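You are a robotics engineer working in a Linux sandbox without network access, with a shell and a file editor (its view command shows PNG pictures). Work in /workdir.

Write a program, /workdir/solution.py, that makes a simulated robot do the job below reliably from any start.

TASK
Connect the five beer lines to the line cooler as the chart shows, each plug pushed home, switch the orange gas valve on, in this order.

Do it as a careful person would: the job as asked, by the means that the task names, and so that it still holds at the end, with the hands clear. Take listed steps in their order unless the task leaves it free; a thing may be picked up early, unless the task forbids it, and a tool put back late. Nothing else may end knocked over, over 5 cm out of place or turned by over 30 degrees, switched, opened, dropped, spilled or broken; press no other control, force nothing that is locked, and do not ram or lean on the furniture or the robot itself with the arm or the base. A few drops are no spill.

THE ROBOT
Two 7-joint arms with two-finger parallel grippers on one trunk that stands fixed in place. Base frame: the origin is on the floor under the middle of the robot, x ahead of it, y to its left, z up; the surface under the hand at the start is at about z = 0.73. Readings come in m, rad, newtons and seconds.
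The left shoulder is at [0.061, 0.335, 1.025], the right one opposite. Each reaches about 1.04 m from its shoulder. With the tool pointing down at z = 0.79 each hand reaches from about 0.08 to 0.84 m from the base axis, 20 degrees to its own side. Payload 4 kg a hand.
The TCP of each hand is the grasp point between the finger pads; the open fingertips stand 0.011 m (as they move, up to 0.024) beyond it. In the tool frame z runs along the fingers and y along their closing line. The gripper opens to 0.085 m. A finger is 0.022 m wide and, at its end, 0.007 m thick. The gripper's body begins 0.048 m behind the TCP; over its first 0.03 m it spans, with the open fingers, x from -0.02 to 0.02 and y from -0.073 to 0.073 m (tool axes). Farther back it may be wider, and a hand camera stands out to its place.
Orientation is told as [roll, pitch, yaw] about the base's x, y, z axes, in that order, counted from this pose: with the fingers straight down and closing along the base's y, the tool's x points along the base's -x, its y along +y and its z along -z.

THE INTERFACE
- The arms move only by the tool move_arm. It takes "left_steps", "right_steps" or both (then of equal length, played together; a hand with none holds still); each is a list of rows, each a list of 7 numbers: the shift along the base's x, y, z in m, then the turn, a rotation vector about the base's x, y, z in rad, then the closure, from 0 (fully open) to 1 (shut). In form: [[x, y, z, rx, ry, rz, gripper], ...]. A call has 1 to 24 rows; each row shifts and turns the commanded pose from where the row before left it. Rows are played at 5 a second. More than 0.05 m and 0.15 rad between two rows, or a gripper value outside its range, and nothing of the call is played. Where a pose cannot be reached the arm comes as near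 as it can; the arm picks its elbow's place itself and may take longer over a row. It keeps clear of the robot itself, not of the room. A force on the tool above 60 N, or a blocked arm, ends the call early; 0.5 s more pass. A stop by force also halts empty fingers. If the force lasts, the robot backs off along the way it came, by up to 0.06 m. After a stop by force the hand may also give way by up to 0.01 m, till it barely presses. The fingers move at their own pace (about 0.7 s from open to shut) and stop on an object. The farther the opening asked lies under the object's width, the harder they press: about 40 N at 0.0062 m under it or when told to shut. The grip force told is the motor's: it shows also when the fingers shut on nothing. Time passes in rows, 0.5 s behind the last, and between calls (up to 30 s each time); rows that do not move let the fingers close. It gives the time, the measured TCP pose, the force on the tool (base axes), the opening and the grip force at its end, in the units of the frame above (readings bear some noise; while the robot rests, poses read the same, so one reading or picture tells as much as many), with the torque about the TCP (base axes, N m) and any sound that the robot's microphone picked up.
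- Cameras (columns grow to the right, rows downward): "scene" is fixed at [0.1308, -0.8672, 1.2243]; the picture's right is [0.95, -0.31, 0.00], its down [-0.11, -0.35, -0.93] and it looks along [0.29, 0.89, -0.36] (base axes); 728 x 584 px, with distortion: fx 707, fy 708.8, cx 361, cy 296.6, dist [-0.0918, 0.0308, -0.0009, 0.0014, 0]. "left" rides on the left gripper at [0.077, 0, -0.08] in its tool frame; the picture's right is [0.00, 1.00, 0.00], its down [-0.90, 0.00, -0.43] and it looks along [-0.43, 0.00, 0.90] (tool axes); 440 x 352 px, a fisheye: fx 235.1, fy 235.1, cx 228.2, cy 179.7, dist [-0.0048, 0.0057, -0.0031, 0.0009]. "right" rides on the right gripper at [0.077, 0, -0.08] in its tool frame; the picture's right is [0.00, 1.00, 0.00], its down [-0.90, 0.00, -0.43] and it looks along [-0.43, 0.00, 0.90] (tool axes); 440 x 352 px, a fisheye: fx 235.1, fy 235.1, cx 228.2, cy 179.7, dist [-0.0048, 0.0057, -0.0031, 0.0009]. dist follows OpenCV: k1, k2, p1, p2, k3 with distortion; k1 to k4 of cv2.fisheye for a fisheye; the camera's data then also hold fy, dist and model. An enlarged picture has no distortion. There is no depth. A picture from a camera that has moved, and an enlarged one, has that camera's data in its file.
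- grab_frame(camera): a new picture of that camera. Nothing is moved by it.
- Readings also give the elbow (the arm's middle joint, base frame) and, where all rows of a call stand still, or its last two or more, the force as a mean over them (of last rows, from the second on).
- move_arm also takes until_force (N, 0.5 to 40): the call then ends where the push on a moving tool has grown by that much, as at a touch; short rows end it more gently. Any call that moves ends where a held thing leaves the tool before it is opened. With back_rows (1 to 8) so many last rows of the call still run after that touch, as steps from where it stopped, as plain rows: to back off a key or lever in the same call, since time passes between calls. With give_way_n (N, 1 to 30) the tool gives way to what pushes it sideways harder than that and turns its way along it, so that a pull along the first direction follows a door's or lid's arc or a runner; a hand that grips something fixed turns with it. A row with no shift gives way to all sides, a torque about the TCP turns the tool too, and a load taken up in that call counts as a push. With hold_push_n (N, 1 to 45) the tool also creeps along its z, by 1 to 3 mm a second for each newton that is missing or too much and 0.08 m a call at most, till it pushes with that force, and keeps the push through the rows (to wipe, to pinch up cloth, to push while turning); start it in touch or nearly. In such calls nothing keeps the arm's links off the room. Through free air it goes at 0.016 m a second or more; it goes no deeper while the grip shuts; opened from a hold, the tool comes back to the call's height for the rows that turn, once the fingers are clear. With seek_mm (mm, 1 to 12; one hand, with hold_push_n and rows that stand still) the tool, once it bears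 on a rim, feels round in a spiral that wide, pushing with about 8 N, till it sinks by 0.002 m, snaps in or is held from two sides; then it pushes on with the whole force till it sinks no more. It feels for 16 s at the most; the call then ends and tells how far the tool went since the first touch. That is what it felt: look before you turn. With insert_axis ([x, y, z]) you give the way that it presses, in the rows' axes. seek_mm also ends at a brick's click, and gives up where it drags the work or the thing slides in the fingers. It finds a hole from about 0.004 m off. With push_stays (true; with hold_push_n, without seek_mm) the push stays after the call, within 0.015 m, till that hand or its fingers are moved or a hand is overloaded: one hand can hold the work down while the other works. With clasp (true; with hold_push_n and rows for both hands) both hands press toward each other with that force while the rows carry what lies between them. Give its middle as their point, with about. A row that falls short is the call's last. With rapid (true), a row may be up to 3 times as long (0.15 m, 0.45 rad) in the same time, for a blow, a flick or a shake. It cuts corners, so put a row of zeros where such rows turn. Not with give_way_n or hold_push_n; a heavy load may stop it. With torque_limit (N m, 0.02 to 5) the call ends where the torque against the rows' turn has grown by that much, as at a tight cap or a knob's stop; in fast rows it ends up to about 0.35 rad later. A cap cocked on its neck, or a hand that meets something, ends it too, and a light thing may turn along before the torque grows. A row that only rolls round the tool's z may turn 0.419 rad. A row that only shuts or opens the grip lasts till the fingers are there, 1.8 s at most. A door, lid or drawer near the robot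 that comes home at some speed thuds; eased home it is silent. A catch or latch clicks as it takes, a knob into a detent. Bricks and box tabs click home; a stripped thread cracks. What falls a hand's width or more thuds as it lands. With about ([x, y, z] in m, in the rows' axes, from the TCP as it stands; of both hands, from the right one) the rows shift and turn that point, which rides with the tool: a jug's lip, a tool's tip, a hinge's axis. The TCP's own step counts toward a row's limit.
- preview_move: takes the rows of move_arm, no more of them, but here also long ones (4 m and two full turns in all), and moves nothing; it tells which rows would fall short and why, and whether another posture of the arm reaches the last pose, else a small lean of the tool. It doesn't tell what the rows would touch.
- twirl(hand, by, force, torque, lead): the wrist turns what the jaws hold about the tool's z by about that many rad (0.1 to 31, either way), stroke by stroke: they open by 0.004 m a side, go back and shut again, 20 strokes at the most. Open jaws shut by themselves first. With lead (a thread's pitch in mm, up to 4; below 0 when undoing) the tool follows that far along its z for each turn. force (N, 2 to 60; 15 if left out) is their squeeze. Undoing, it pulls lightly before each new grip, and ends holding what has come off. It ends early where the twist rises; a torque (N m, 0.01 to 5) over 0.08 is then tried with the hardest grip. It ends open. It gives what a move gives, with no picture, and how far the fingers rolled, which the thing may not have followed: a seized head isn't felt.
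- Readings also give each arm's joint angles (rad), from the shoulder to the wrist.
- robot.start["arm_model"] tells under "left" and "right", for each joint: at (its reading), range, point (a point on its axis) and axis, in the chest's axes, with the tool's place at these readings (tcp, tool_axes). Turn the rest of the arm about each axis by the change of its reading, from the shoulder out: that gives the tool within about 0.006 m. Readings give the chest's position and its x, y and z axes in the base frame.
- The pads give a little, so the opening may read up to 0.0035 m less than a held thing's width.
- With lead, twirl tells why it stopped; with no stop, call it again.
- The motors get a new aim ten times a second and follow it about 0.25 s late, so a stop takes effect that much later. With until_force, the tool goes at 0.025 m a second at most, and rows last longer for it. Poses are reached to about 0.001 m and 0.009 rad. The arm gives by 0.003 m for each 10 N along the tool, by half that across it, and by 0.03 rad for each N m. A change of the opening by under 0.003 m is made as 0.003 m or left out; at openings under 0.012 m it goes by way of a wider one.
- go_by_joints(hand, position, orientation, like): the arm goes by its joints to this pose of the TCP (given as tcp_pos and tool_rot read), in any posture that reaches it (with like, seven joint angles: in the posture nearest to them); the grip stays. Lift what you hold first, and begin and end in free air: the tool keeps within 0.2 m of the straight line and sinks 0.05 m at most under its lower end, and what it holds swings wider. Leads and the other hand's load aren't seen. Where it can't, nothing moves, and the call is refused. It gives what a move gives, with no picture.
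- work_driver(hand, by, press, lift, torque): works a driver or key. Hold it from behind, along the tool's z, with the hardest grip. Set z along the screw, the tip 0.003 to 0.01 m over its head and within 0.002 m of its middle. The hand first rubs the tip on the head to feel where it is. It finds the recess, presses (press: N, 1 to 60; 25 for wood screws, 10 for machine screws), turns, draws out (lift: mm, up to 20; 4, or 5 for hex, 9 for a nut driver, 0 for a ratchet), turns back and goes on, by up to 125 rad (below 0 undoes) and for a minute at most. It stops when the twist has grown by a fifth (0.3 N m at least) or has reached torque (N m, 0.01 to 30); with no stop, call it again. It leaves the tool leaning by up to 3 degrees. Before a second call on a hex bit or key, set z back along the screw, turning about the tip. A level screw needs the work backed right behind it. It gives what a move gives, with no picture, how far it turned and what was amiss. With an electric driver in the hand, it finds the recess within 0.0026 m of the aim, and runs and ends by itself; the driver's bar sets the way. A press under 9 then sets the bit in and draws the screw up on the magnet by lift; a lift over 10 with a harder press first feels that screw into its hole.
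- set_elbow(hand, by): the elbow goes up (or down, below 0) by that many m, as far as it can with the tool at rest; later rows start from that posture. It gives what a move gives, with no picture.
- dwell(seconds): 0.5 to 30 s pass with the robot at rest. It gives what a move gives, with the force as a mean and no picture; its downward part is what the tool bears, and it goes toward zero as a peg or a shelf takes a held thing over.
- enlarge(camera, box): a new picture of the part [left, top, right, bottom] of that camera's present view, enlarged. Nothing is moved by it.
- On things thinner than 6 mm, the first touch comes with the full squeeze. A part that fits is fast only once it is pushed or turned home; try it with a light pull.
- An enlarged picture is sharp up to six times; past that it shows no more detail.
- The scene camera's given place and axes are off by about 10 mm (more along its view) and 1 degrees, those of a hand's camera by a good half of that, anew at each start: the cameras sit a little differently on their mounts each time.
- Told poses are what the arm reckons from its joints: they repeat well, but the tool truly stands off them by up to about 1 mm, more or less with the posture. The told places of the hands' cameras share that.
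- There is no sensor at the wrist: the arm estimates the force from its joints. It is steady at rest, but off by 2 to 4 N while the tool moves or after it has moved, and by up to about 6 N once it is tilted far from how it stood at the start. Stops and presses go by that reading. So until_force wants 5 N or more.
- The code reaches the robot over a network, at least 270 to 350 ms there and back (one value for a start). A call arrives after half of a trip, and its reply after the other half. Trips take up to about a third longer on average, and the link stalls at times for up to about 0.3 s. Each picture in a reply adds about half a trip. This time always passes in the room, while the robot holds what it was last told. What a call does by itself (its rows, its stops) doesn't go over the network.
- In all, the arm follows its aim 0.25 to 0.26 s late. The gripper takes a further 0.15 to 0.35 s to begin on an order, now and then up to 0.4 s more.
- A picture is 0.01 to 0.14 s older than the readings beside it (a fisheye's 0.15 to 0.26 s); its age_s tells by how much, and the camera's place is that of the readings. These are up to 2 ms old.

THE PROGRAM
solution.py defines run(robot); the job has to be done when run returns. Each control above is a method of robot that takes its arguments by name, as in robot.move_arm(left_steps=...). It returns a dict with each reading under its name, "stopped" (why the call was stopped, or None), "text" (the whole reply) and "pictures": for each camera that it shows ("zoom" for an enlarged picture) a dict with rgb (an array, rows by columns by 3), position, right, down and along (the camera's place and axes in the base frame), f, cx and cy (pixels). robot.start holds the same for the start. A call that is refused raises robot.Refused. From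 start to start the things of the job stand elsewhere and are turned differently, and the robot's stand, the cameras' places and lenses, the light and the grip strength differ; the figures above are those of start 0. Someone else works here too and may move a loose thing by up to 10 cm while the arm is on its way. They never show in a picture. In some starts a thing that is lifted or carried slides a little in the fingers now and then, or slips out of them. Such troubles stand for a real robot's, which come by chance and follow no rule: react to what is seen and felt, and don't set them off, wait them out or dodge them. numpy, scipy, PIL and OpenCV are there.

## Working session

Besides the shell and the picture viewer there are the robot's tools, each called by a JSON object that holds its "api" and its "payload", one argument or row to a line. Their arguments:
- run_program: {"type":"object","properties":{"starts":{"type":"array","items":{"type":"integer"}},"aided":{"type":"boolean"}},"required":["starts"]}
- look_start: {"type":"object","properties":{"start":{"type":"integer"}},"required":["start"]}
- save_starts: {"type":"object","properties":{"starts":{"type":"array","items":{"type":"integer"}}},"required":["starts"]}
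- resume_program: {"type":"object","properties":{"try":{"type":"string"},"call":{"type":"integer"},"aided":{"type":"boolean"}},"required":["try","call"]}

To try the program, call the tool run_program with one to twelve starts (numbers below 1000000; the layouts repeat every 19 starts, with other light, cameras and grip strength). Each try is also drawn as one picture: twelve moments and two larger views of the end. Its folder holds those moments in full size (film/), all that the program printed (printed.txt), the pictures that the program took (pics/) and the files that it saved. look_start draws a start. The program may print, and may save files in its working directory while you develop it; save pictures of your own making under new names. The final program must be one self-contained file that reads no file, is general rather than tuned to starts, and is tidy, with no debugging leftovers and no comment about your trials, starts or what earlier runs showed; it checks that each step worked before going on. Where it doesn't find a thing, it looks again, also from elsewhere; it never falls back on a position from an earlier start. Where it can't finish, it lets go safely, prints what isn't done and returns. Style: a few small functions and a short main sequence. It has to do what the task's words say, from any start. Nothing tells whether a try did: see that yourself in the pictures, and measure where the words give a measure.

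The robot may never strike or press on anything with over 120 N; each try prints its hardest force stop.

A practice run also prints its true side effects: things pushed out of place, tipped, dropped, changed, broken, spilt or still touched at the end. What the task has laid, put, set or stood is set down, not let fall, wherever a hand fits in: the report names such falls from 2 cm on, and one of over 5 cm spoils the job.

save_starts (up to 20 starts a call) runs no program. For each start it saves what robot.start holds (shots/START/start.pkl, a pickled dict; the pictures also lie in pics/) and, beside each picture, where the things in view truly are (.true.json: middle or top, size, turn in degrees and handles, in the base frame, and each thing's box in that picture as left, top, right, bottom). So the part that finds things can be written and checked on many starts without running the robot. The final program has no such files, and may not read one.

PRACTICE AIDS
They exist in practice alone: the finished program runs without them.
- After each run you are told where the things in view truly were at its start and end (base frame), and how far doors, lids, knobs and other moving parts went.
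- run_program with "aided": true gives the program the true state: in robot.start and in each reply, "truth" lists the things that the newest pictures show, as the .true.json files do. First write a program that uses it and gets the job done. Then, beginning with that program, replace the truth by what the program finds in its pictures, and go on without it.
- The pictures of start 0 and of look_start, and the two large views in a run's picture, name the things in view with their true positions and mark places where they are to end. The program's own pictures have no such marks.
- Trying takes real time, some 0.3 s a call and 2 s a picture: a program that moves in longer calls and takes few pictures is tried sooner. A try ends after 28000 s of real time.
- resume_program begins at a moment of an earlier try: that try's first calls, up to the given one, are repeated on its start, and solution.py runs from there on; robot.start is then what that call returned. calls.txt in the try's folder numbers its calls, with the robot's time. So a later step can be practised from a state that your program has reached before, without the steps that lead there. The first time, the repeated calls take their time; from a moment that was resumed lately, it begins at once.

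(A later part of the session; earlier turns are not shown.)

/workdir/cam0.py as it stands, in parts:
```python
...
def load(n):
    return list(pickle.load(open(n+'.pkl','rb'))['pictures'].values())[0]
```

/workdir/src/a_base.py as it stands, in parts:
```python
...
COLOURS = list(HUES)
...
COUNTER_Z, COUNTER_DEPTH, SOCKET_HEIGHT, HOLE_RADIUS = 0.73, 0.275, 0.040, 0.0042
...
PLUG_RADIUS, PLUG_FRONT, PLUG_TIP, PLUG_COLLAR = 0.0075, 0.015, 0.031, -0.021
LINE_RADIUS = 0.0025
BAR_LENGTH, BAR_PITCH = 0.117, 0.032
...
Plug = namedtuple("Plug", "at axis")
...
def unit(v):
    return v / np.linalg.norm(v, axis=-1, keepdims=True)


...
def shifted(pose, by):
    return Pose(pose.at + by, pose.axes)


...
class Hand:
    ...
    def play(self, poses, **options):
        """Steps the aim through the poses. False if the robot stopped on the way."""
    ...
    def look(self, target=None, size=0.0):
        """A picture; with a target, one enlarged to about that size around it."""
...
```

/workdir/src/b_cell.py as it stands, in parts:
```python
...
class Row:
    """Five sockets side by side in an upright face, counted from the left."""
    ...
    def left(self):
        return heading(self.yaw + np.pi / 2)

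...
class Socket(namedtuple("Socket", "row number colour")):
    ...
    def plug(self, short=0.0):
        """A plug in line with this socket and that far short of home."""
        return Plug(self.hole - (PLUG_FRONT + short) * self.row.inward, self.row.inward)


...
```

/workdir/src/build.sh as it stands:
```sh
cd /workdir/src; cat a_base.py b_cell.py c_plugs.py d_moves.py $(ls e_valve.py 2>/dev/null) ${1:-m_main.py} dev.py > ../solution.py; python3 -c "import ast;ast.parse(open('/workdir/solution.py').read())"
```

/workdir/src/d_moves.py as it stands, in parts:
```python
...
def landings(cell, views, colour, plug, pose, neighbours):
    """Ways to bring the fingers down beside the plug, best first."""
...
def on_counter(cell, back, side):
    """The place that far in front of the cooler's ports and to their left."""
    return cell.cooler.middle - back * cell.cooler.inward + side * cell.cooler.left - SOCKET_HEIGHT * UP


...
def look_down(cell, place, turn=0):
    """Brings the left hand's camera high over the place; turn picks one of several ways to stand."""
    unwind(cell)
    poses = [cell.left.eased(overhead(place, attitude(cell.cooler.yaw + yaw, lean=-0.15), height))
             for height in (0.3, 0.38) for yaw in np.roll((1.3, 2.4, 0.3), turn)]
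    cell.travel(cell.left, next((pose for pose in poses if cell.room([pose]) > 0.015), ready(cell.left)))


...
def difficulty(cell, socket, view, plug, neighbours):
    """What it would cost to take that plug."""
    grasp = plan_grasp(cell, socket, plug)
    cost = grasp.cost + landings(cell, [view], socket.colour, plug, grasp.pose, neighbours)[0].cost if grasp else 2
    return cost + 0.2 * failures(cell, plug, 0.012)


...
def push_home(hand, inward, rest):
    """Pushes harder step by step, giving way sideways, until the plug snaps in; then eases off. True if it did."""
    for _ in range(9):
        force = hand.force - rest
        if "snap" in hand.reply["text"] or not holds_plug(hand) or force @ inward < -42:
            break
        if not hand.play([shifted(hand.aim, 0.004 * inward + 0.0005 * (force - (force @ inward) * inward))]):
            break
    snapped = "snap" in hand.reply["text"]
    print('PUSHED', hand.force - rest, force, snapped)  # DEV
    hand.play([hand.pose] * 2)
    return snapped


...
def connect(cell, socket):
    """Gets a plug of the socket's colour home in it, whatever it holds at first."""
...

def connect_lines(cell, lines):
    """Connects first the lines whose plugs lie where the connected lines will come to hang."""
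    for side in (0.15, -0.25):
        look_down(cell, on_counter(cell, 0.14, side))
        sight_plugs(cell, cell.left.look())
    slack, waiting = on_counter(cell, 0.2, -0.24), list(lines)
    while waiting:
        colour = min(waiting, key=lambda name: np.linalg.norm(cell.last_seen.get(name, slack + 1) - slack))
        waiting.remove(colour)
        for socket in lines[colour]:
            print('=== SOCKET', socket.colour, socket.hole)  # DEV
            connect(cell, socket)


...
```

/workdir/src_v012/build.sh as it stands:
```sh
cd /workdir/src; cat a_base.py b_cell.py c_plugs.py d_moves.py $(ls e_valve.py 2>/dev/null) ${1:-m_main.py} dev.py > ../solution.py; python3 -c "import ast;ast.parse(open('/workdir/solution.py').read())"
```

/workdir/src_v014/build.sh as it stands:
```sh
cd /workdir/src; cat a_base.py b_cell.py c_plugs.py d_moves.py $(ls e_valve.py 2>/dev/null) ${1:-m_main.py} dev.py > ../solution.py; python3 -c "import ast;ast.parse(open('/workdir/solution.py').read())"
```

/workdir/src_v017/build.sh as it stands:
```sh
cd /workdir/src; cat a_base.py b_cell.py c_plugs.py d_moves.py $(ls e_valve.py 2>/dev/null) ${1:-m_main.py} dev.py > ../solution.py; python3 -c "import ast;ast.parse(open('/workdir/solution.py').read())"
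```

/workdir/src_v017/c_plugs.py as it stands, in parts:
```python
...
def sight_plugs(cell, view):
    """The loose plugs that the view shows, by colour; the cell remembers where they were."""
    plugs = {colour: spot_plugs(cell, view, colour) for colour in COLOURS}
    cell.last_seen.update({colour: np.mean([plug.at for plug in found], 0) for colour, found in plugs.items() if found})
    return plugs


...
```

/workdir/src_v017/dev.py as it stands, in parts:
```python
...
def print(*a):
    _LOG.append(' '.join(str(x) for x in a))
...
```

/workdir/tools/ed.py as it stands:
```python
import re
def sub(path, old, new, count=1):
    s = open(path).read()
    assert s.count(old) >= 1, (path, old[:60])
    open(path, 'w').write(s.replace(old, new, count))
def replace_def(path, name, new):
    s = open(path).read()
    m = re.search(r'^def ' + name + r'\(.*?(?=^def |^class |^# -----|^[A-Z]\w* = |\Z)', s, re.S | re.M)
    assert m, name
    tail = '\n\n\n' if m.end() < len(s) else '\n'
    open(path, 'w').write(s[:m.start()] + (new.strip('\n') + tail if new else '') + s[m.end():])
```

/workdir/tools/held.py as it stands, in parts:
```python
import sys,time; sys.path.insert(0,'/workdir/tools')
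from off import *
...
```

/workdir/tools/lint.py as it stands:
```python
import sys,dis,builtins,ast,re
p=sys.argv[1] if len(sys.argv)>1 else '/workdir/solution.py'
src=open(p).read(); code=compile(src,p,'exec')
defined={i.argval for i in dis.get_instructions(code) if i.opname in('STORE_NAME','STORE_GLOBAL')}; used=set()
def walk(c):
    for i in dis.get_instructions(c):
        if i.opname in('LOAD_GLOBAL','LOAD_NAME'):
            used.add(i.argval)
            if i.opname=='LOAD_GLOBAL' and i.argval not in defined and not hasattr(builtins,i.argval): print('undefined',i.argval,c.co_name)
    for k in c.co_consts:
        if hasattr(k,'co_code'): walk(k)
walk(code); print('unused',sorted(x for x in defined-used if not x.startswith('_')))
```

View /workdir/v/a.png

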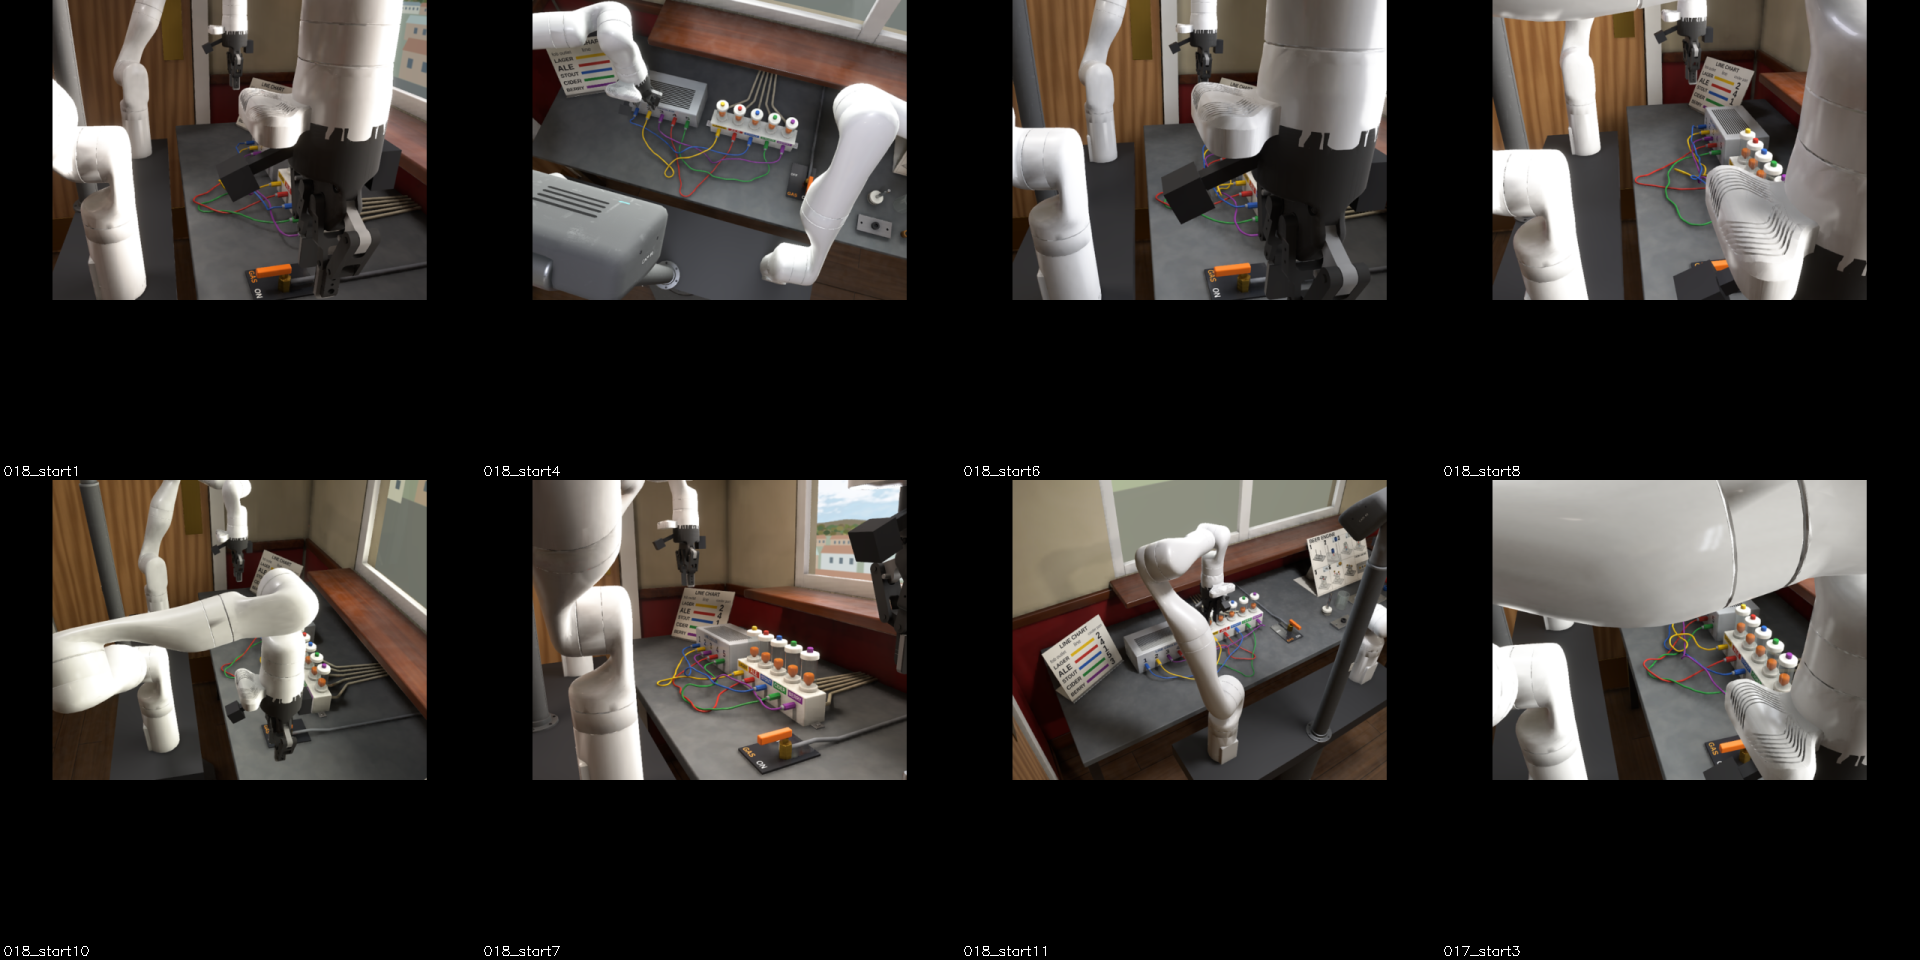

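```bash
cd /workdir; cat > /tmp/e5.py <<'E'
import sys; sys.path.insert(0,'/workdir/tools')
from ed import *
p='/workdir/src/d_moves.py'
replace_def(p,'connect_lines','''
def far_socket_first(sockets, plugs):
    """A line's sockets in the order that draws the line out, so that its spring doesn't shove the second plug about."""
    middle = np.mean([plug.at - LINE_LENGTH / 4 * plug.axis for plug in plugs] or [sockets[1].hole], 0)
    return sorted(sockets, key=lambda socket: -np.linalg.norm(socket.hole - middle))


def cover(sockets, places):
    """How much the line between these sockets will be in the way of plugs at those places; most so near the faces."""
    span, turn = sockets[1].hole - sockets[0].hole, np.linspace(0, np.pi, 40)
    back = 0.42 * np.sqrt(LINE_LENGTH ** 2 - span @ span) * np.sin(turn)
    course = sockets[0].hole + np.outer(1 - np.cos(turn), span / 2) - np.outer(back, sockets[0].row.inward)
    return sum(np.max((1 + 6 * np.exp(-back / 0.05)) * np.exp(-np.square((course - at)[:, :2] / 0.06).sum(1)))
               for at in places)


def plan_order(lines, plugs):
    """All sockets, in the order in which the connected lines least cover the plugs that are still loose."""
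    ends = {colour: far_socket_first(sockets, plugs[colour]) for colour, sockets in lines.items()}
    places = {colour: [at for plug in plugs[colour] for at in (plug.at, towed(plug.at, ends[colour][0]))]
              for colour in lines}
    order = min(itertools.permutations(lines), key=lambda colours: sum(
        cover(lines[first], places[later]) for first, later in itertools.combinations(colours, 2)))
    return [socket for colour in order for socket in ends[colour]]


def towed(at, socket):
    """Where a plug that lies there comes to lie when the other end of its line is taken to the socket."""
    way = (socket.plug(0.06).at - at) * (1, 1, 0)
    return at + unit(way) * max(np.linalg.norm(way) - 0.85 * LINE_LENGTH, 0)


def connect_lines(cell, lines):
    plugs = dict.fromkeys(lines, [])
    for side in (0.15, -0.25):
        look_down(cell, on_counter(cell, 0.14, side))
        seen = sight_plugs(cell, cell.left.look())
        plugs = {colour: max(plugs[colour], seen[colour], key=len) for colour in lines}
    for socket in plan_order(lines, plugs):
        print('=== SOCKET', socket.colour, socket.hole)  # DEV
        connect(cell, socket)
''')
sub(p,'''    cost = grasp.cost + landings(cell, [view], socket.colour, plug, grasp.pose, neighbours)[0].cost if grasp else 2
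''','''    cost = grasp.cost + landings(cell, [view], socket.colour, plug, grasp.pose, neighbours)[0].cost if grasp else 0.15
''')
sub(p,'''    snapped = "snap" in hand.reply["text"]
''','''    snapped = "snap" in hand.reply["text"]
    if snapped:
        hand.play([shifted(hand.aim, 0.003 * inward)])
''')
sub('/workdir/src/a_base.py','LINE_RADIUS = 0.0025','LINE_RADIUS, LINE_LENGTH = 0.0025, 0.6')
E
python3 /tmp/e5.py; cat > /tmp/t5.py <<'E'
import sys,json,time; sys.path.insert(0,'/workdir/tools')
from off import *
for k in range(19):
    T={}
    for f in glob.glob(f'/workdir/shots/{k}/pics/*.true.json'):
        J=json.load(open(f)); J=J if isinstance(J,list) else J.get('things',J)
        for t in J: T[(t['name'],tuple(t['centre']))]=t
    v=[t for t in T.values() if 'valve' in t['name']]
    if not v: print(k,'no valve'); continue
    xf=v[0]['pivot'][0]+0.105; yc=v[0]['pivot'][1]+0.575
    cooler=Row(np.array([xf,yc,0.77]),0,0.05); rail=Row(np.array([xf,yc-0.34,0.77]),0,0.06)
    lines={c:(Socket(cooler,p,c),Socket(rail,i,c)) for i,(c,p) in enumerate(zip(COLOURS,(1,3,0,4,2)))}
    plugs={}
    for c in COLOURS:
        mid=[np.array(t['centre']) for t in T.values() if t['name']==c+' line']
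        plugs[c]=[Plug(np.array(t['centre']),unit((np.array(t['centre'])-mid[0])*(1,1,0))) for t in T.values() if t['name']==c+' plug']
    t0=time.time(); o=plan_order(lines,plugs)
    print(k,f'{xf:.3f} {yc:.2f}',' '.join(s.colour[:3]+('R' if s.row is rail else 'C') for s in o[::2]),'|',' '.join(f"{c[0]}:"+','.join(f'{100*(xf-p.at[0]):.0f}/{100*(p.at[1]-yc):.0f}' for p in plugs[c]) for c in COLOURS), f'{time.time()-t0:.1f}')
E
python3 /tmp/t5.py
```

```text
0 0.577 0.19 redC greC purR bluR yelR | y:23/21,19/22 r:20/-30,17/-32 b:7/14,3/14 g:11/-21,7/-22 p:15/8,12/7 0.1
1 0.477 0.19 redC greC purR yelC bluR | y:23/5,20/3 r:19/-29,16/-29 b:3/21,-1/21 g:10/-20,6/-19 p:15/19,11/20 0.1
2 0.477 0.24 greC redC purR bluR yelR | y:23/17,20/17 r:21/-30,18/-27 b:7/13,4/14 g:9/-26,6/-24 p:15/7,12/7 0.1
3 0.527 0.24 greC redC bluR purR yelR | y:19/21,16/23 r:23/-18,19/-17 b:7/7,3/7 g:14/-24,10/-24 p:16/12,12/12 0.1
4 0.477 0.19 greC redC purR bluR yelR | y:20/22,17/23 r:24/-25,20/-25 b:3/17,-0/18 g:9/-31,6/-32 p:16/12,13/14 0.1
5 0.477 0.24 greC redC purR bluR yelR | y:23/12,21/13 r:21/-22,17/-23 b:8/20,5/21 g:6/-21,3/-21 p:15/16,13/15 0.1
6 0.477 0.24 greC redC purR bluR yelR | y:23/18,20/18 r:20/-24,16/-23 b:4/19,2/19 g:6/-24,3/-24 p:14/18,7/14 0.1
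7 0.477 0.24 greC redC purR bluR yelR | y:24/14,21/14 r:23/-33,20/-32 b:8/19,5/20 g:10/-29,7/-30 p:16/6,13/7 0.1
8 0.477 0.29 greC redC purR yelC bluR | y:18/5,16/5 r:24/-31,20/-30 b:1/20,-3/20 g:11/-29,8/-29 p:10/19,7/18 0.1
9 0.477 0.19 redC greC purR bluR yelC | y:23/6,19/5 r:20/-28,17/-27 b:8/8,5/8 g:8/-17,5/-16 p:8/19,5/21 0.1
10 0.527 0.19 greC redC purR bluR yelR | y:23/20,18/22 r:23/-20,20/-21 b:4/21,1/22 g:9/-22,5/-24 p:17/13,13/14 0.1
11 0.527 0.29 redC greC purR bluR yelR | y:16/22,12/23 r:28/-31,23/-22 b:7/10,3/10 g:11/-19,8/-21 p:20/3,12/6 0.1
12 0.527 0.29 redC greC purR yelC bluR | y:22/5,19/6 r:25/-21,21/-20 b:7/18,4/17 g:10/-19,7/-20 p:18/19,14/18 0.1
13 0.527 0.24 greC redC purR yelR bluR | y:23/8,20/7 r:19/-23,16/-21 b:4/18,0/19 g:7/-21,3/-21 p:21/16,17/17 0.1
14 0.527 0.19 greC redC purR bluR yelR | y:20/23,17/23 r:22/-18,18/-17 b:2/19,-1/19 g:9/-29,6/-29 p:16/15,12/16 0.1
15 0.477 0.24 greC redC bluR purR yelR | y:12/24,9/25 r:21/-31,17/-31 b:8/4,4/5 g:13/-23,10/-24 p:16/10,13/10 0.1
16 0.577 0.24 greC redC purR bluR yelR | y:24/17,21/19 r:19/-16,16/-17 b:7/13,2/10 g:7/-24,3/-24 p:11/21,7/20 0.1
17 0.527 0.29 greC redC purR bluR yelR | y:23/20,20/22 r:24/-16,21/-17 b:4/18,1/19 g:11/-24,8/-22 p:16/15,12/13 0.1
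18 0.477 0.14 greC redC purR bluR yelR | y:26/10,21/12 r:22/-31,19/-29 b:9/9,6/7 g:11/-26,8/-27 p:15/16,13/17 0.1
```

```bash
cd /workdir; cat > /tmp/e6.py <<'E'
import sys; sys.path.insert(0,'/workdir/tools')
from ed import *
p='/workdir/src/d_moves.py'
replace_def(p,'cover','''
def cover(sockets, places):
    """How much the line between these sockets will be in the way of plugs at those places.

    It counts most close to the sockets, and near the counter's edge, where the line could push a plug off.
    """
    span, turn = sockets[1].hole - sockets[0].hole, np.linspace(0, np.pi, 40)
    back = 0.42 * np.sqrt(LINE_LENGTH ** 2 - span @ span) * np.sin(turn)
    course = sockets[0].hole + np.outer(1 - np.cos(turn), span / 2) - np.outer(back, sockets[0].row.inward)
    weight = 1 + 6 * np.exp(-back / 0.05) + 12 * np.exp((back - COUNTER_DEPTH) / 0.05)
    return sum(np.max(weight * np.exp(-np.square((course - at)[:, :2] / 0.06).sum(1))) for at in places)
''')
E
python3 /tmp/e6.py; python3 /tmp/t5.py | cut -c1-44
```

```text
0 0.577 0.19 redC greC purR bluR yelR | y:23
1 0.477 0.19 redC greC purR yelC bluR | y:23
2 0.477 0.24 redC greC purR bluR yelR | y:23
3 0.527 0.24 redC greC purR bluR yelR | y:19
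4 0.477 0.19 redC greC purR bluR yelR | y:20
5 0.477 0.24 redC greC purR bluR yelR | y:23
6 0.477 0.24 redC greC purR bluR yelR | y:23
7 0.477 0.24 redC greC purR bluR yelR | y:24
8 0.477 0.29 redC greC purR yelC bluR | y:18
9 0.477 0.19 redC greC purR bluR yelC | y:23
10 0.527 0.19 redC greC purR bluR yelR | y:2
11 0.527 0.29 redC greC purR bluR yelR | y:1
12 0.527 0.29 redC greC purR yelC bluR | y:2
13 0.527 0.24 redC greC purR yelR bluR | y:2
14 0.527 0.19 redC greC purR bluR yelR | y:2
15 0.477 0.24 redC greC bluR purR yelR | y:1
16 0.577 0.24 redC greC purR bluR yelR | y:2
17 0.527 0.29 redC greC purR bluR yelR | y:2
18 0.477 0.14 redC greC purR bluR yelR | y:2
```

```bash
cd /workdir/src; sh build.sh; python3 ../tools/lint.py 2>&1 | tail
```

```text
unused []
```

{"api": "run_program", "payload": {
  "starts": [9,18,8,6,13,14,16,17],
  "aided": true
}}

```text
start 9: the program ran to its end; ended at 1478 s after 665 calls; force stops 0; side effects: lager line b on the floor; picture: runs/019_start9/film.png
truly, at the start (base frame, m): yellow line middle [0.227, 0.097, 0.733]; yellow plug middle [0.249, 0.253, 0.737], turned -14.0 degrees; yellow plug middle [0.284, 0.244, 0.737], turned -14.0 degrees; red line middle [0.296, -0.237, 0.733]; red plug middle [0.277, -0.091, 0.737], turned 27.0 degrees; red plug middle [0.311, -0.079, 0.737], turned -163.0 degrees; blue line middle [0.389, 0.131, 0.755]; blue plug middle [0.395, 0.269, 0.738], turned -2.0 degrees; blue plug middle [0.43, 0.265, 0.738], turned -6.0 degrees; green line middle [0.43, -0.131, 0.733]; green plug middle [0.395, 0.018, 0.737], turned 22.0 degrees; green plug middle [0.431, 0.029, 0.738], turned 161.0 degrees; purple line middle [0.378, 0.255, 0.733]; purple plug middle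 [0.398, 0.382, 0.737], turned -159.0 degrees; purple plug middle [0.43, 0.398, 0.737], turned 31.0 degrees; orange gas valve middle [0.372, -0.361, 0.784], turned to 0.0 degrees (shut 0.0, open 90.0)
truly, at the end (base frame, m): yellow plug middle [0.141, 0.142, 0.055], turned -68.0 degrees; red line middle [0.336, 0.015, 0.751]; red plug middle [0.467, 0.14, 0.77], turned -82.0 degrees; red plug middle [0.467, -0.09, 0.77], turned 77.0 degrees; blue line middle [0.408, 0.066, 0.76]; blue plug middle [0.467, 0.29, 0.77], turned -86.0 degrees; blue plug middle [0.467, -0.149, 0.77], turned -91.0 degrees; green line middle [0.35, -0.036, 0.748]; green plug middle [0.467, 0.09, 0.77], turned 85.0 degrees; green plug middle [0.467, -0.209, 0.77], turned -88.0 degrees; purple line middle [0.381, -0.039, 0.757]; purple plug middle [0.467, 0.19, 0.77], turned 113.0 degrees; purple plug middle [0.467, -0.269, 0.77], turned -81.0 degrees; orange gas valve middle [0.372, -0.361, 0.784], turned to 0.0 degrees (shut 0.0, open 90.0); piston middle [0.382, -0.63, 0.787], turned -90.0 degrees; clear barrel middle [0.382, -0.73, 0.77], turned -90.0 degrees
truly, parts that move: orange gas valve turns from 0 (shut) to 90 (open) degrees: 0 at the start, 0 to 0 on the way, 0 at the end
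FAILED the yellow line could not be connected
takes 27 rims 1 heard ['thud, thud, thud']

start 18: the program ran to its end; ended at 1013 s after 413 calls; force stops 0; side effects: none; picture: runs/019_start18/film.png
truly, at the start (base frame, m): yellow line middle [0.296, 0.107, 0.739]; yellow plug middle [0.22, 0.243, 0.738], turned -7.0 degrees; yellow plug middle [0.268, 0.259, 0.737], turned -172.0 degrees; red line middle [0.299, -0.287, 0.733]; red plug middle [0.257, -0.171, 0.737], turned 42.0 degrees; red plug middle [0.288, -0.153, 0.737], turned -153.0 degrees; blue line middle [0.32, 0.087, 0.737]; blue plug middle [0.388, 0.232, 0.737], turned -29.0 degrees; blue plug middle [0.42, 0.205, 0.737], turned -33.0 degrees; green line middle [0.404, -0.258, 0.733]; green plug middle [0.365, -0.116, 0.737], turned 151.0 degrees; green plug middle [0.4, -0.126, 0.737], turned -13.0 degrees; purple line middle [0.32, 0.149, 0.733]; purple plug middle [0.33, 0.3, 0.737], turned -6.0 degrees; purple plug middle [0.346, 0.307, 0.737], turned 15.0 degrees; orange gas valve middle [0.372, -0.411, 0.784], turned to 0.0 degrees (shut 0.0, open 90.0)
truly, at the end (base frame, m): yellow line middle [0.389, 0.034, 0.752]; yellow plug middle [0.467, 0.19, 0.77], turned 91.0 degrees; yellow plug middle [0.467, -0.08, 0.77], turned 87.0 degrees; red line middle [0.353, -0.083, 0.744]; red plug middle [0.467, 0.09, 0.77], turned -92.0 degrees; red plug middle [0.467, -0.14, 0.77], turned -85.0 degrees; blue line middle [0.394, 0.014, 0.758]; blue plug middle [0.467, -0.199, 0.77], turned -92.0 degrees; blue plug middle [0.467, 0.24, 0.77], turned -89.0 degrees; green line middle [0.356, -0.12, 0.748]; green plug middle [0.467, 0.04, 0.77], turned -86.0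 degrees; green plug middle [0.467, -0.26, 0.77], turned -27.0 degrees; purple line middle [0.419, -0.098, 0.768]; purple plug middle [0.467, 0.14, 0.77], turned 91.0 degrees; purple plug middle [0.467, -0.32, 0.77], turned -91.0 degrees; orange gas valve middle [0.348, -0.435, 0.784], turned to 90.0 degrees (shut 0.0, open 90.0)
truly, parts that move: orange gas valve turns from 0 (shut) to 90 (open) degrees: 0 at the start, 0 to 90 on the way, 90 at the end
SUCCESS
takes 18 rims 2 heard []

start 8: the program ran to its end; ended at 2031 s after 831 calls; force stops 0; side effects: none; picture: runs/019_start8/film.png
truly, at the start (base frame, m): yellow line middle [0.328, 0.184, 0.735]; yellow plug middle [0.296, 0.337, 0.738], turned -44.0 degrees; yellow plug middle [0.315, 0.34, 0.742], turned 1.0 degrees; red line middle [0.273, -0.17, 0.733]; red plug middle [0.242, -0.016, 0.737], turned 20.0 degrees; red plug middle [0.278, -0.012, 0.737], turned -177.0 degrees; blue line middle [0.428, 0.349, 0.733]; blue plug middle [0.472, 0.494, 0.737], turned 163.0 degrees; blue plug middle [0.507, 0.486, 0.737], turned -11.0 degrees; green line middle [0.384, -0.129, 0.733]; green plug middle [0.363, -0.004, 0.737], turned -178.0 degrees; green plug middle [0.398, -0.001, 0.737], turned 9.0 degrees; purple line middle [0.333, 0.329, 0.733]; purple plug middle [0.376, 0.481, 0.737], turned 150.0 degrees; purple plug middle [0.409, 0.467, 0.737], turned -18.0 degrees; orange gas valve middle [0.372, -0.261, 0.784], turned to 0.0 degrees (shut 0.0, open 90.0)
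truly, at the end (base frame, m): yellow line middle [0.268, 0.368, 0.678]; yellow plug middle [0.207, 0.369, 0.451], turned -94.0 degrees; yellow plug middle [0.467, 0.34, 0.77], turned 86.0 degrees; red line middle [0.325, 0.133, 0.743]; red plug middle [0.467, 0.24, 0.77], turned -68.0 degrees; red plug middle [0.467, 0.01, 0.77], turned -86.0 degrees; blue line middle [0.428, 0.349, 0.733]; blue plug middle [0.472, 0.494, 0.737], turned 162.0 degrees; blue plug middle [0.507, 0.486, 0.738], turned -12.0 degrees; green line middle [0.348, 0.044, 0.745]; green plug middle [0.467, 0.19, 0.77], turned 67.0 degrees; green plug middle [0.467, -0.11, 0.77], turned -82.0 degrees; purple line middle [0.386, 0.061, 0.758]; purple plug middle [0.467, 0.29, 0.77], turned -96.0 degrees; purple plug middle [0.467, -0.17, 0.77], turned -52.0 degrees; orange gas valve middle [0.372, -0.261, 0.784], turned to 0.0 degrees (shut 0.0, open 90.0)
truly, parts that move: orange gas valve turns from 0 (shut) to 90 (open) degrees: 0 at the start, 0 to 0 on the way, 0 at the end
FAILED the yellow line could not be connected
takes 27 rims 0 heard []

start 6: the program ran to its end; ended at 1307 s after 544 calls; force stops 0; side effects: none; picture: runs/019_start6/film.png
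truly, at the start (base frame, m): yellow line middle [0.326, 0.274, 0.734]; yellow plug middle [0.246, 0.415, 0.737], turned -153.0 degrees; yellow plug middle [0.272, 0.416, 0.737], turned -152.0 degrees; red line middle [0.357, -0.139, 0.733]; red plug middle [0.28, -0.002, 0.737], turned 29.0 degrees; red plug middle [0.313, 0.012, 0.737], turned -161.0 degrees; blue line middle [0.445, 0.27, 0.733]; blue plug middle [0.44, 0.427, 0.737], turned 172.0 degrees; blue plug middle [0.456, 0.426, 0.737], turned 4.0 degrees; green line middle [0.439, -0.15, 0.733]; green plug middle [0.414, 0.002, 0.737], turned 6.0 degrees; green plug middle [0.45, 0.004, 0.737], turned 13.0 degrees; purple line middle [0.308, 0.259, 0.735]; purple plug middle [0.341, 0.422, 0.738], turned -126.0 degrees; purple plug middle [0.405, 0.38, 0.738], turned -51.0 degrees; orange gas valve middle [0.372, -0.311, 0.784], turned to 0.0 degrees (shut 0.0, open 90.0)
truly, at the end (base frame, m): yellow line middle [0.37, 0.128, 0.754]; yellow plug middle [0.467, 0.02, 0.77], turned -92.0 degrees; yellow plug middle [0.467, 0.29, 0.77], turned 90.0 degrees; red line middle [0.329, 0.048, 0.744]; red plug middle [0.467, 0.19, 0.77], turned -76.0 degrees; red plug middle [0.467, -0.04, 0.77], turned 80.0 degrees; blue line middle [0.389, 0.108, 0.755]; blue plug middle [0.467, 0.34, 0.77], turned 91.0 degrees; blue plug middle [0.467, -0.1, 0.77], turned -83.0 degrees; green line middle [0.334, -0.003, 0.744]; green plug middle [0.467, 0.14, 0.77], turned -86.0 degrees; green plug middle [0.467, -0.16, 0.77], turned 86.0 degrees; purple line middle [0.358, -0.036, 0.748]; purple plug middle [0.384, 0.189, 0.744], turned -116.0 degrees; purple plug middle [0.467, -0.22, 0.77], turned -85.0 degrees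; orange gas valve middle [0.372, -0.311, 0.784], turned to 0.0 degrees (shut 0.0, open 90.0)
truly, parts that move: orange gas valve turns from 0 (shut) to 90 (open) degrees: 0 at the start, 0 to 0 on the way, 0 at the end
=== AMISS purple [0.4763 0.2404 0.7697]
FAILED the purple line could not be connected
takes 18 rims 1 heard []

start 13: the program ran to its end; ended at 1062 s after 417 calls; force stops 0; side effects: none; picture: runs/019_start13/film.png
truly, at the start (base frame, m): yellow line middle [0.306, 0.159, 0.734]; yellow plug middle [0.293, 0.319, 0.737], turned 1.0 degrees; yellow plug middle [0.331, 0.312, 0.737], turned 2.0 degrees; red line middle [0.4, -0.127, 0.733]; red plug middle [0.337, 0.009, 0.737], turned 17.0 degrees; red plug middle [0.365, 0.033, 0.737], turned -178.0 degrees; blue line middle [0.484, 0.273, 0.733]; blue plug middle [0.49, 0.42, 0.737], turned -173.0 degrees; blue plug middle [0.525, 0.427, 0.737], turned 13.0 degrees; green line middle [0.484, -0.124, 0.735]; green plug middle [0.459, 0.032, 0.738], turned -126.0 degrees; green plug middle [0.495, 0.029, 0.739], turned -93.0 degrees; purple line middle [0.34, 0.247, 0.733]; purple plug middle [0.319, 0.402, 0.737], turned 176.0 degrees; purple plug middle [0.355, 0.405, 0.737], turned 8.0 degrees; orange gas valve middle [0.422, -0.311, 0.784], turned to 0.0 degrees (shut 0.0, open 90.0)
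truly, at the end (base frame, m): yellow line middle [0.423, 0.139, 0.751]; yellow plug middle [0.517, 0.02, 0.77], turned 40.0 degrees; yellow plug middle [0.517, 0.29, 0.77], turned -89.0 degrees; red line middle [0.376, 0.069, 0.743]; red plug middle [0.517, 0.19, 0.77], turned -72.0 degrees; red plug middle [0.517, -0.04, 0.77], turned 89.0 degrees; blue line middle [0.416, 0.117, 0.752]; blue plug middle [0.517, -0.1, 0.77], turned 98.0 degrees; green line middle [0.458, -0.16, 0.735]; green plug middle [0.379, -0.026, 0.738], turned -146.0 degrees; green plug middle [0.411, -0.014, 0.739], turned -109.0 degrees; purple line middle [0.429, 0.012, 0.755]; purple plug middle [0.517, 0.24, 0.77], turned -87.0 degrees; purple plug middle [0.517, -0.219, 0.77], turned -9.0 degrees; orange gas valve middle [0.422, -0.311, 0.784], turned to 0.0 degrees (shut 0.0, open 90.0); clear barrel middle [0.432, -0.68, 0.77], turned -90.0 degrees
truly, parts that move: orange gas valve turns from 0 (shut) to 90 (open) degrees: 0 at the start, 0 to 0 on the way, 0 at the end
FAILED the green line could not be connected
takes 31 rims 0 heard []

start 14: the program ran to its end; ended at 806 s after 336 calls; force stops 0; side effects: none; picture: runs/019_start14/film.png
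truly, at the start (base frame, m): yellow line middle [0.338, 0.26, 0.733]; yellow plug middle [0.323, 0.416, 0.737], turned 172.0 degrees; yellow plug middle [0.359, 0.416, 0.737], turned 4.0 degrees; red line middle [0.356, -0.142, 0.733]; red plug middle [0.307, 0.008, 0.737], turned 18.0 degrees; red plug middle [0.342, 0.015, 0.737], turned -172.0 degrees; blue line middle [0.446, 0.247, 0.735]; blue plug middle [0.504, 0.382, 0.737], turned 165.0 degrees; blue plug middle [0.539, 0.375, 0.737], turned -10.0 degrees; green line middle [0.483, -0.226, 0.734]; green plug middle [0.434, -0.101, 0.737], turned 177.0 degrees; green plug middle [0.469, -0.098, 0.737], turned 8.0 degrees; purple line middle [0.434, 0.195, 0.733]; purple plug middle [0.372, 0.339, 0.737], turned -170.0 degrees; purple plug middle [0.407, 0.35, 0.737], turned 20.0 degrees; orange gas valve middle [0.422, -0.361, 0.784], turned to 0.0 degrees (shut 0.0, open 90.0)
truly, at the end (base frame, m): yellow line middle [0.378, 0.101, 0.751]; yellow plug middle [0.517, 0.24, 0.77], turned -98.0 degrees; yellow plug middle [0.517, -0.03, 0.77], turned 98.0 degrees; red line middle [0.396, -0.028, 0.743]; red plug middle [0.517, 0.14, 0.77], turned 69.0 degrees; red plug middle [0.517, -0.09, 0.77], turned 81.0 degrees; blue line middle [0.415, 0.074, 0.749]; blue plug middle [0.517, -0.15, 0.77], turned 94.0 degrees; green line middle [0.396, -0.068, 0.747]; green plug middle [0.517, 0.09, 0.77], turned 27.0 degrees; green plug middle [0.517, -0.21, 0.77], turned 82.0 degrees; purple line middle [0.456, -0.039, 0.763]; purple plug middle [0.517, 0.19, 0.77], turned 91.0 degrees; purple plug middle [0.517, -0.269, 0.77], turned -94.0 degrees; orange gas valve middle [0.398, -0.385, 0.784], turned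 to 89.4 degrees (shut 0.0, open 90.0); top plate middle [0.332, -0.64, 0.742], turned -90.0 degrees
truly, parts that move: orange gas valve turns from 0 (shut) to 90 (open) degrees: 0 at the start, 0 to 89.4 on the way, 89.4 at the end
SUCCESS
takes 12 rims 1 heard []

start 16: the program ran to its end; ended at 1084 s after 485 calls; force stops 0; side effects: ale line a on the floor; picture: runs/019_start16/film.png
truly, at the start (base frame, m): yellow line middle [0.408, 0.273, 0.736]; yellow plug middle [0.335, 0.409, 0.737], turned 20.0 degrees; yellow plug middle [0.366, 0.428, 0.737], turned 16.0 degrees; red line middle [0.344, -0.075, 0.733]; red plug middle [0.383, 0.077, 0.737], turned -18.0 degrees; red plug middle [0.416, 0.065, 0.737], turned -9.0 degrees; blue line middle [0.464, 0.214, 0.736]; blue plug middle [0.51, 0.366, 0.737], turned 165.0 degrees; blue plug middle [0.554, 0.343, 0.737], turned 150.0 degrees; green line middle [0.492, -0.148, 0.733]; green plug middle [0.509, 0.001, 0.737], turned 177.0 degrees; green plug middle [0.545, 0.001, 0.737], turned 9.0 degrees; purple line middle [0.454, 0.289, 0.734]; purple plug middle [0.469, 0.448, 0.737], turned -11.0 degrees; purple plug middle [0.502, 0.435, 0.737], turned -7.0 degrees; orange gas valve middle [0.472, -0.311, 0.784], turned to 0.0 degrees (shut 0.0, open 90.0)
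truly, at the end (base frame, m): yellow line middle [0.408, 0.273, 0.736]; yellow plug middle [0.335, 0.409, 0.738], turned 20.0 degrees; yellow plug middle [0.366, 0.428, 0.737], turned 16.0 degrees; red line middle [0.245, -0.075, 0.027]; red plug middle [0.08, -0.163, 0.053], turned 121.0 degrees; blue line middle [0.464, 0.214, 0.737]; blue plug middle [0.51, 0.366, 0.738], turned 171.0 degrees; blue plug middle [0.554, 0.343, 0.738], turned 150.0 degrees; green line middle [0.436, -0.001, 0.749]; green plug middle [0.567, 0.14, 0.77], turned 84.0 degrees; green plug middle [0.567, -0.16, 0.77], turned 91.0 degrees; purple line middle [0.454, 0.289, 0.734]; purple plug middle [0.469, 0.448, 0.738], turned -11.0 degrees; purple plug middle [0.502, 0.435, 0.738], turned -7.0 degrees; orange gas valve middle [0.472, -0.311, 0.784], turned to 0.0 degrees (shut 0.0, open 90.0); top plate middle [0.382, -0.59, 0.742], turned -90.0 degrees
truly, parts that move: orange gas valve turns from 0 (shut) to 90 (open) degrees: 0 at the start, 0 to 0 on the way, 0 at the end
FAILED the red line could not be connected
takes 19 rims 0 heard ['thud, thud']

start 17: the program ran to its end; ended at 1764 s after 738 calls; force stops 0; side effects: lager line a on the floor; lager line b on the floor; picture: runs/019_start17/film.png
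truly, at the start (base frame, m): yellow line middle [0.385, 0.367, 0.737]; yellow plug middle [0.293, 0.491, 0.737], turned -154.0 degrees; yellow plug middle [0.325, 0.508, 0.737], turned 30.0 degrees; red line middle [0.254, -0.023, 0.72]; red plug middle [0.284, 0.131, 0.737], turned -21.0 degrees; red plug middle [0.318, 0.117, 0.737], turned -22.0 degrees; blue line middle [0.496, 0.325, 0.733]; blue plug middle [0.483, 0.467, 0.737], turned -158.0 degrees; blue plug middle [0.516, 0.482, 0.737], turned 28.0 degrees; green line middle [0.48, -0.087, 0.733]; green plug middle [0.42, 0.053, 0.737], turned -155.0 degrees; green plug middle [0.451, 0.07, 0.737], turned 32.0 degrees; purple line middle [0.335, 0.281, 0.733]; purple plug middle [0.368, 0.435, 0.737], turned 158.0 degrees; purple plug middle [0.402, 0.424, 0.737], turned -13.0 degrees; orange gas valve middle [0.422, -0.261, 0.784], turned to 0.0 degrees (shut 0.0, open 90.0)
truly, at the end (base frame, m): yellow line middle [0.073, 0.316, 0.004]; yellow plug middle [0.209, 0.326, 0.008], turned 112.0 degrees; red line middle [0.383, 0.083, 0.754]; red plug middle [0.517, 0.24, 0.77], turned -89.0 degrees; red plug middle [0.517, 0.01, 0.77], turned -89.0 degrees; blue line middle [0.496, 0.325, 0.733]; blue plug middle [0.483, 0.467, 0.737], turned -158.0 degrees; blue plug middle [0.516, 0.482, 0.737], turned 28.0 degrees; green line middle [0.383, 0.056, 0.75]; green plug middle [0.517, 0.19, 0.77], turned 50.0 degrees; green plug middle [0.517, -0.11, 0.77], turned 99.0 degrees; purple line middle [0.307, -0.084, 0.701]; purple plug middle [0.219, -0.036, 0.481], turned -72.0 degrees; purple plug middle [0.517, -0.169, 0.77], turned -100.0 degrees; orange gas valve middle [0.422, -0.261, 0.784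], turned to 0.0 degrees (shut 0.0, open 90.0); clear barrel middle [0.432, -0.63, 0.77], turned -90.0 degrees
truly, parts that move: orange gas valve turns from 0 (shut) to 90 (open) degrees: 0 at the start, 0 to 0 on the way, 0 at the end
FAILED the purple line could not be connected
takes 21 rims 2 heard []
```

```bash
cd /workdir; for s in 9 16 17 8; do echo "#### $s"; python3 tools/digest.py 019_start$s | cut -c1-240 | grep -v NOTFOUND | head -42; done
```

```text
#### 9
=== SOCKET red 0.141
 v21/c44 0.279,-0.094 y110 ci w(0,0,0,0.024,0.0) h[-1, 2, 0] h push-16.6 True
=== SOCKET red -0.08
 v27/c68(3 looks) 0.386,0.039 y29 ci w(0.1,-0.024,0,0.024,0.047) h[0, 2, 0] h[0, 2, 0] push-25.1 True
=== SOCKET green 0.091
 v31/c92 0.409,0.015 y99 ci w(0.04,0,0,0.019,0.037) h h push-20. True
=== SOCKET green -0.20
 v35/c114 0.446,0.042 y75 CI-None HOLD [ 0.41 -0.02 0.73] [0. 0. 0.] gap4 PULL[-0.07 -0.04 0. ]
 v38/c126 0.446,-0.036 y20 ci w(0,0,0,0.024,0.0) h[0, 2, 0] h[0, 2, 0] push-16.3 True
=== SOCKET purple -0.26
 v42/c147 0.431,0.394 y117 CI-None HOLD [0.44 0.35 0.73] [-1. 0. 0.] gap4 PULL[-0.08 -0.00 0. ]
 v45/c159 0.333,0.386 y128 ci w(0,0,0,0.024,0.0) h HEARD(thud, thud, thud in carry) h push-18.2 True
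=== SOCKET purple 0.191
 v57/c194(9 looks) 0.278,0.136 y130 ci w(0.07,-0.012,0,0.024,0.045) STOP(seize) h h RIM [-12.8 0.5 -0.5] push-26. True
=== SOCKET blue -0.14
 v61/c219 0.443,0.294 y97 CI-None HOLD [0.44 0.29 0.73] [0. 0. 0.] PULL[-0.01 0.12 0. ] ~
 v64/c233 0.417,0.392 y100 ci w(0,0,0,0.024,0.0) h h push-17.3 True
=== SOCKET blue 0.291
 v68/c255 0.319,0.245 y114 ci w(0.1,-0.024,0,0.024,0.051) h[3, 1, -2]ERR[-4, 4, -2] h push-18.8 True
=== SOCKET yellow 0.241
 ~
FAILED the yellow line could not be connected
#### 16
=== SOCKET green 0.14
 v22/c45 0.508,-0.004 y91 ci w(0,0,0,0.024,0.0) h h push-21.5 True
=== SOCKET green -0.15
 v26/c66 0.559,0.016 y64 CI-None HOLD [ 0.50 -0.04 0.73] [-0. 1. 0.] gap3 PULL[-0.08 -0.02 0. ]
 v29/c78 0.544,-0.064 y-20 ci w(0,0,0,0.024,0.0) h HEARD(thud, thud in carry) h push-15.3 True
=== SOCKET red 0.19
FAILED the red line could not be connected
#### 17
=== SOCKET red 0.240
 v21/c44 0.281,0.127 y70 ci w(0,0,0,0.024,0.007) h h push-24.4 True
=== SOCKET red 0.010
 v25/c66 0.309,0.017 y-78 ci w(0,0,0,0.024,0.0) h h[1, 0, -2] tipped0.06 push-14.4 True
=== SOCKET green 0.190
 v29/c87 0.421,0.049 y119 ci w(0.16,0.036,0,0.024,0.0) h h push-15.1 True
=== SOCKET green -0.10
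 v33/c109 0.498,0.069 y28 ci w(0.02,0,0,0.019,0.0) h h RIM [-12.1 0.2 -0.7] push-20. True
=== SOCKET purple -0.16
 v37/c129 0.400,0.420 y71 ci w(0.1,-0.024,0,0.024,0.047) h[-4, 1, 1] h[2, 1, 2] RIM [-13. -1. 0.6] push-23.1 True
=== SOCKET purple 0.290
NOTE fetch 26 [ 0.2566 -0.099   0.7322]
 HOLD [ 0.29 -0.11 0.73] [-0. -1. 0.] gap3 PULL[ 0.05 -0.02 0. ] ~
NOTE fetch 26 [ 0.257  -0.1297  0.7322]
 HOLD [ 0.29 -0.13 0.73] [-0. -1. 0.] gap3 PULL[ 0.05 -0.01 0. ] ~
NOTE fetch 26 [ 0.2569 -0.1544  0.7322]
 HOLD [ 0.29 -0.15 0.73] [-0. -1. 0.] gap3 PULL[ 0.05 -0.00 0. ] ~
NOTE fetch 27 [ 0.2488 -0.1686  0.7322]
 HOLD [ 0.28 -0.16 0.73] [ 0. -1. 0.] gap3 PULL[ 0.05 -0.01 0. ] ~ ~
NOTE fetch 27 [ 0.2526 -0.1839  0.7322]
 HOLD [ 0.29 -0.18 0.73] [ 0. -1. 0.] gap3 PULL[ 0.05 -0.00 0. ] ~ ~
NOTE fetch 27 [ 0.2524 -0.2007  0.7322]
 HOLD [ 0.29 -0.19 0.73] [0. 0. 0.] gap3 PULL[ 0.05 -0.00 0. ]
NOTE fetch 27 [ 0.2543 -0.2062  0.7322]
 HOLD [ 0.31 -0.19 0.73] [ 0. -1. 0.] gap4 PULL[0.08 0.02 0. ]
NOTE fetch 28 [ 0.2529 -0.1957  0.7322]
 HOLD [ 0.33 -0.17 0.73] [0. 0. 0.] gap3 PULL[0.08 0.03 0. ]
NOTE fetch 28 [ 0.2597 -0.1885  0.7322]
 HOLD [ 0.31 -0.17 0.73] [ 0. -1. 0.] gap3 PULL[0.06 0.06 0. ]
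NOTE fetch 28 [ 0.2601 -0.1747  0.7322]
 HOLD [ 0.26 -0.17 0.73] [-0. -1. 0.] gap4 PULL[0.08 0.03 0. ] ~
NOTE fetch 29 [ 0.2576 -0.1602  0.7322]
 HOLD [ 0.31 -0.15 0.73] [ 1. -4. 0.] gap3 PULL[0.08 0.01 0. ] ~ ~
NOTE fetch 29 [ 0.2553 -0.1633  0.7322]
 HOLD [ 0.33 -0.14 0.73] [ 2. -5. 0.] gap3 PULL[0.08 0.02 0. ]
NOTE fetch 30 [ 0.2555 -0.1595  0.7322]
 HOLD [ 0.35 -0.14 0.73] [ 1. -6. 0.] gap3 PULL[0.06 0.06 0. ]
NOTE fetch 29 [ 0.2556 -0.1056  0.7322]
 HOLD [ 0.31 -0.11 0.73] [ 1. -6. 0.] gap3 PULL[0.08 0.00 0. ]
NOTE fetch 29 [ 0.2575 -0.1212  0.7322]
 HOLD [ 0.25 -0.12 0.73] [-0. -1. 0.] gap4 PULL[0.08 0.01 0. ]
NOTE fetch 30 [ 0.255  -0.1148  0.7322]
#### 8
=== SOCKET red 0.24
 v21/c44 0.242,-0.020 y96 ci w(0,0,0,0.024,0.0) h h push-22.8 True
=== SOCKET red 0.01
 v25/c66 0.305,0.170 y99 ci w(0.26,-0.036,0.03,0.024,0.06) gap6 LAY PULL[-0.03 -0.04 0. ]
 v28/c80 0.300,0.148 y64 ci w(0.07,-0.012,0,0.024,0.037) h h push-18.7 True
=== SOCKET green 0.19
 v32/c102 0.363,-0.009 y96 ci w(0,0,0,0.024,0.007) h h push-16. True
=== SOCKET green -0.11
 v36/c124 0.404,0.004 y-31 ci w(0.12,0,-0.03,0.024,0.043) h h push-20.6 True
=== SOCKET purple -0.17
 v40/c146 0.408,0.463 y68 ci w(0,0,0,0.024,0.0) h h push-19.5 True
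=== SOCKET purple 0.29
 ~
 v48/c176(5 looks) 0.351,0.248 y69 ci z+3 r-7.6 w(0.14,0,0.03,0.019,0.043) h h push-24.3 True
=== SOCKET yellow 0.34
 v53/c199(2 looks) 0.235,0.271 y117 CI-None
 v56/c204(2 looks) 0.235,0.271 y115 CI-None ~ HOLD [0.27 0.19 0.73] [0. 0. 0.] STOP(seize) SEIZE-F
 v60/c219 0.220,0.266 y113 REACH(look_down) HOLD [0.28 0.19 0.73] [0. 0. 0.] gap4 PULL[ 0.05 -0.02 0. ] ~
 v63/c234 0.221,0.262 y120 ci w(0,0,0,0.024,0.0) h h push-17.5 True
=== SOCKET yellow 0.07
NOTE fetch 22 [0.2859 0.2086 0.7329]
 HOLD [0.32 0.25 0.73] [-2. 2. 0.] gap4 PULL[0.03 0.04 0. ]
NOTE fetch 27 [0.2186 0.2361 0.7329]
 HOLD [0.25 0.25 0.73] [0. 0. 0.] gap4 PULL[0.05 0.02 0. ]
NOTE fetch 28 [0.207  0.2492 0.7329]
 HOLD [0.26 0.27 0.73] [0. 0. 0.] gap4 PULL[ 0.08 -0.01 0. ] ~
NOTE fetch 28 [0.203  0.2544 0.7329]
 HOLD [0.24 0.26 0.73] [-0. 1. 0.] ~ ~ ~
NOTE fetch 26 [0.2221 0.2573 0.7329]
 HOLD [0.31 0.30 0.73] [0. 0. 0.] gap3 PULL[0.03 0.08 0. ] ~ ~ ~
NOTE fetch 27 [0.2054 0.3293 0.7329]
 HOLD [0.24 0.32 0.73] [0. 0. 0.] gap4 PULL[ 0.05 -0.02 0. ] ~
NOTE fetch 27 [0.2105 0.2915 0.7329]
 HOLD [0.24 0.30 0.73] [-0. 1. 0.] gap4 PULL[0.05 0.01 0. ]
NOTE fetch 27 [0.2106 0.2867 0.7329]
 HOLD [0.30 0.32 0.73] [ 0. -1. 0.] gap4 PULL[0.05 0.06 0. ]
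NOTE fetch 27 [0.2105 0.3427 0.7329]
 HOLD [0.24 0.34 0.73] [0. 0. 0.] gap4 PULL[0.05 0.00 0. ]
NOTE fetch 27 [0.2088 0.3229 0.7329]
 HOLD [0.30 0.34 0.73] [ 0. -1. 0.] gap4 PULL[0.03 0.08 0. ]
NOTE fetch 27 [0.2061 0.3693 0.7329]
 HOLD [0.24 0.36 0.73] [ 0. -1. 0.] gap4 PULL[0.05 0.00 0. ]
```

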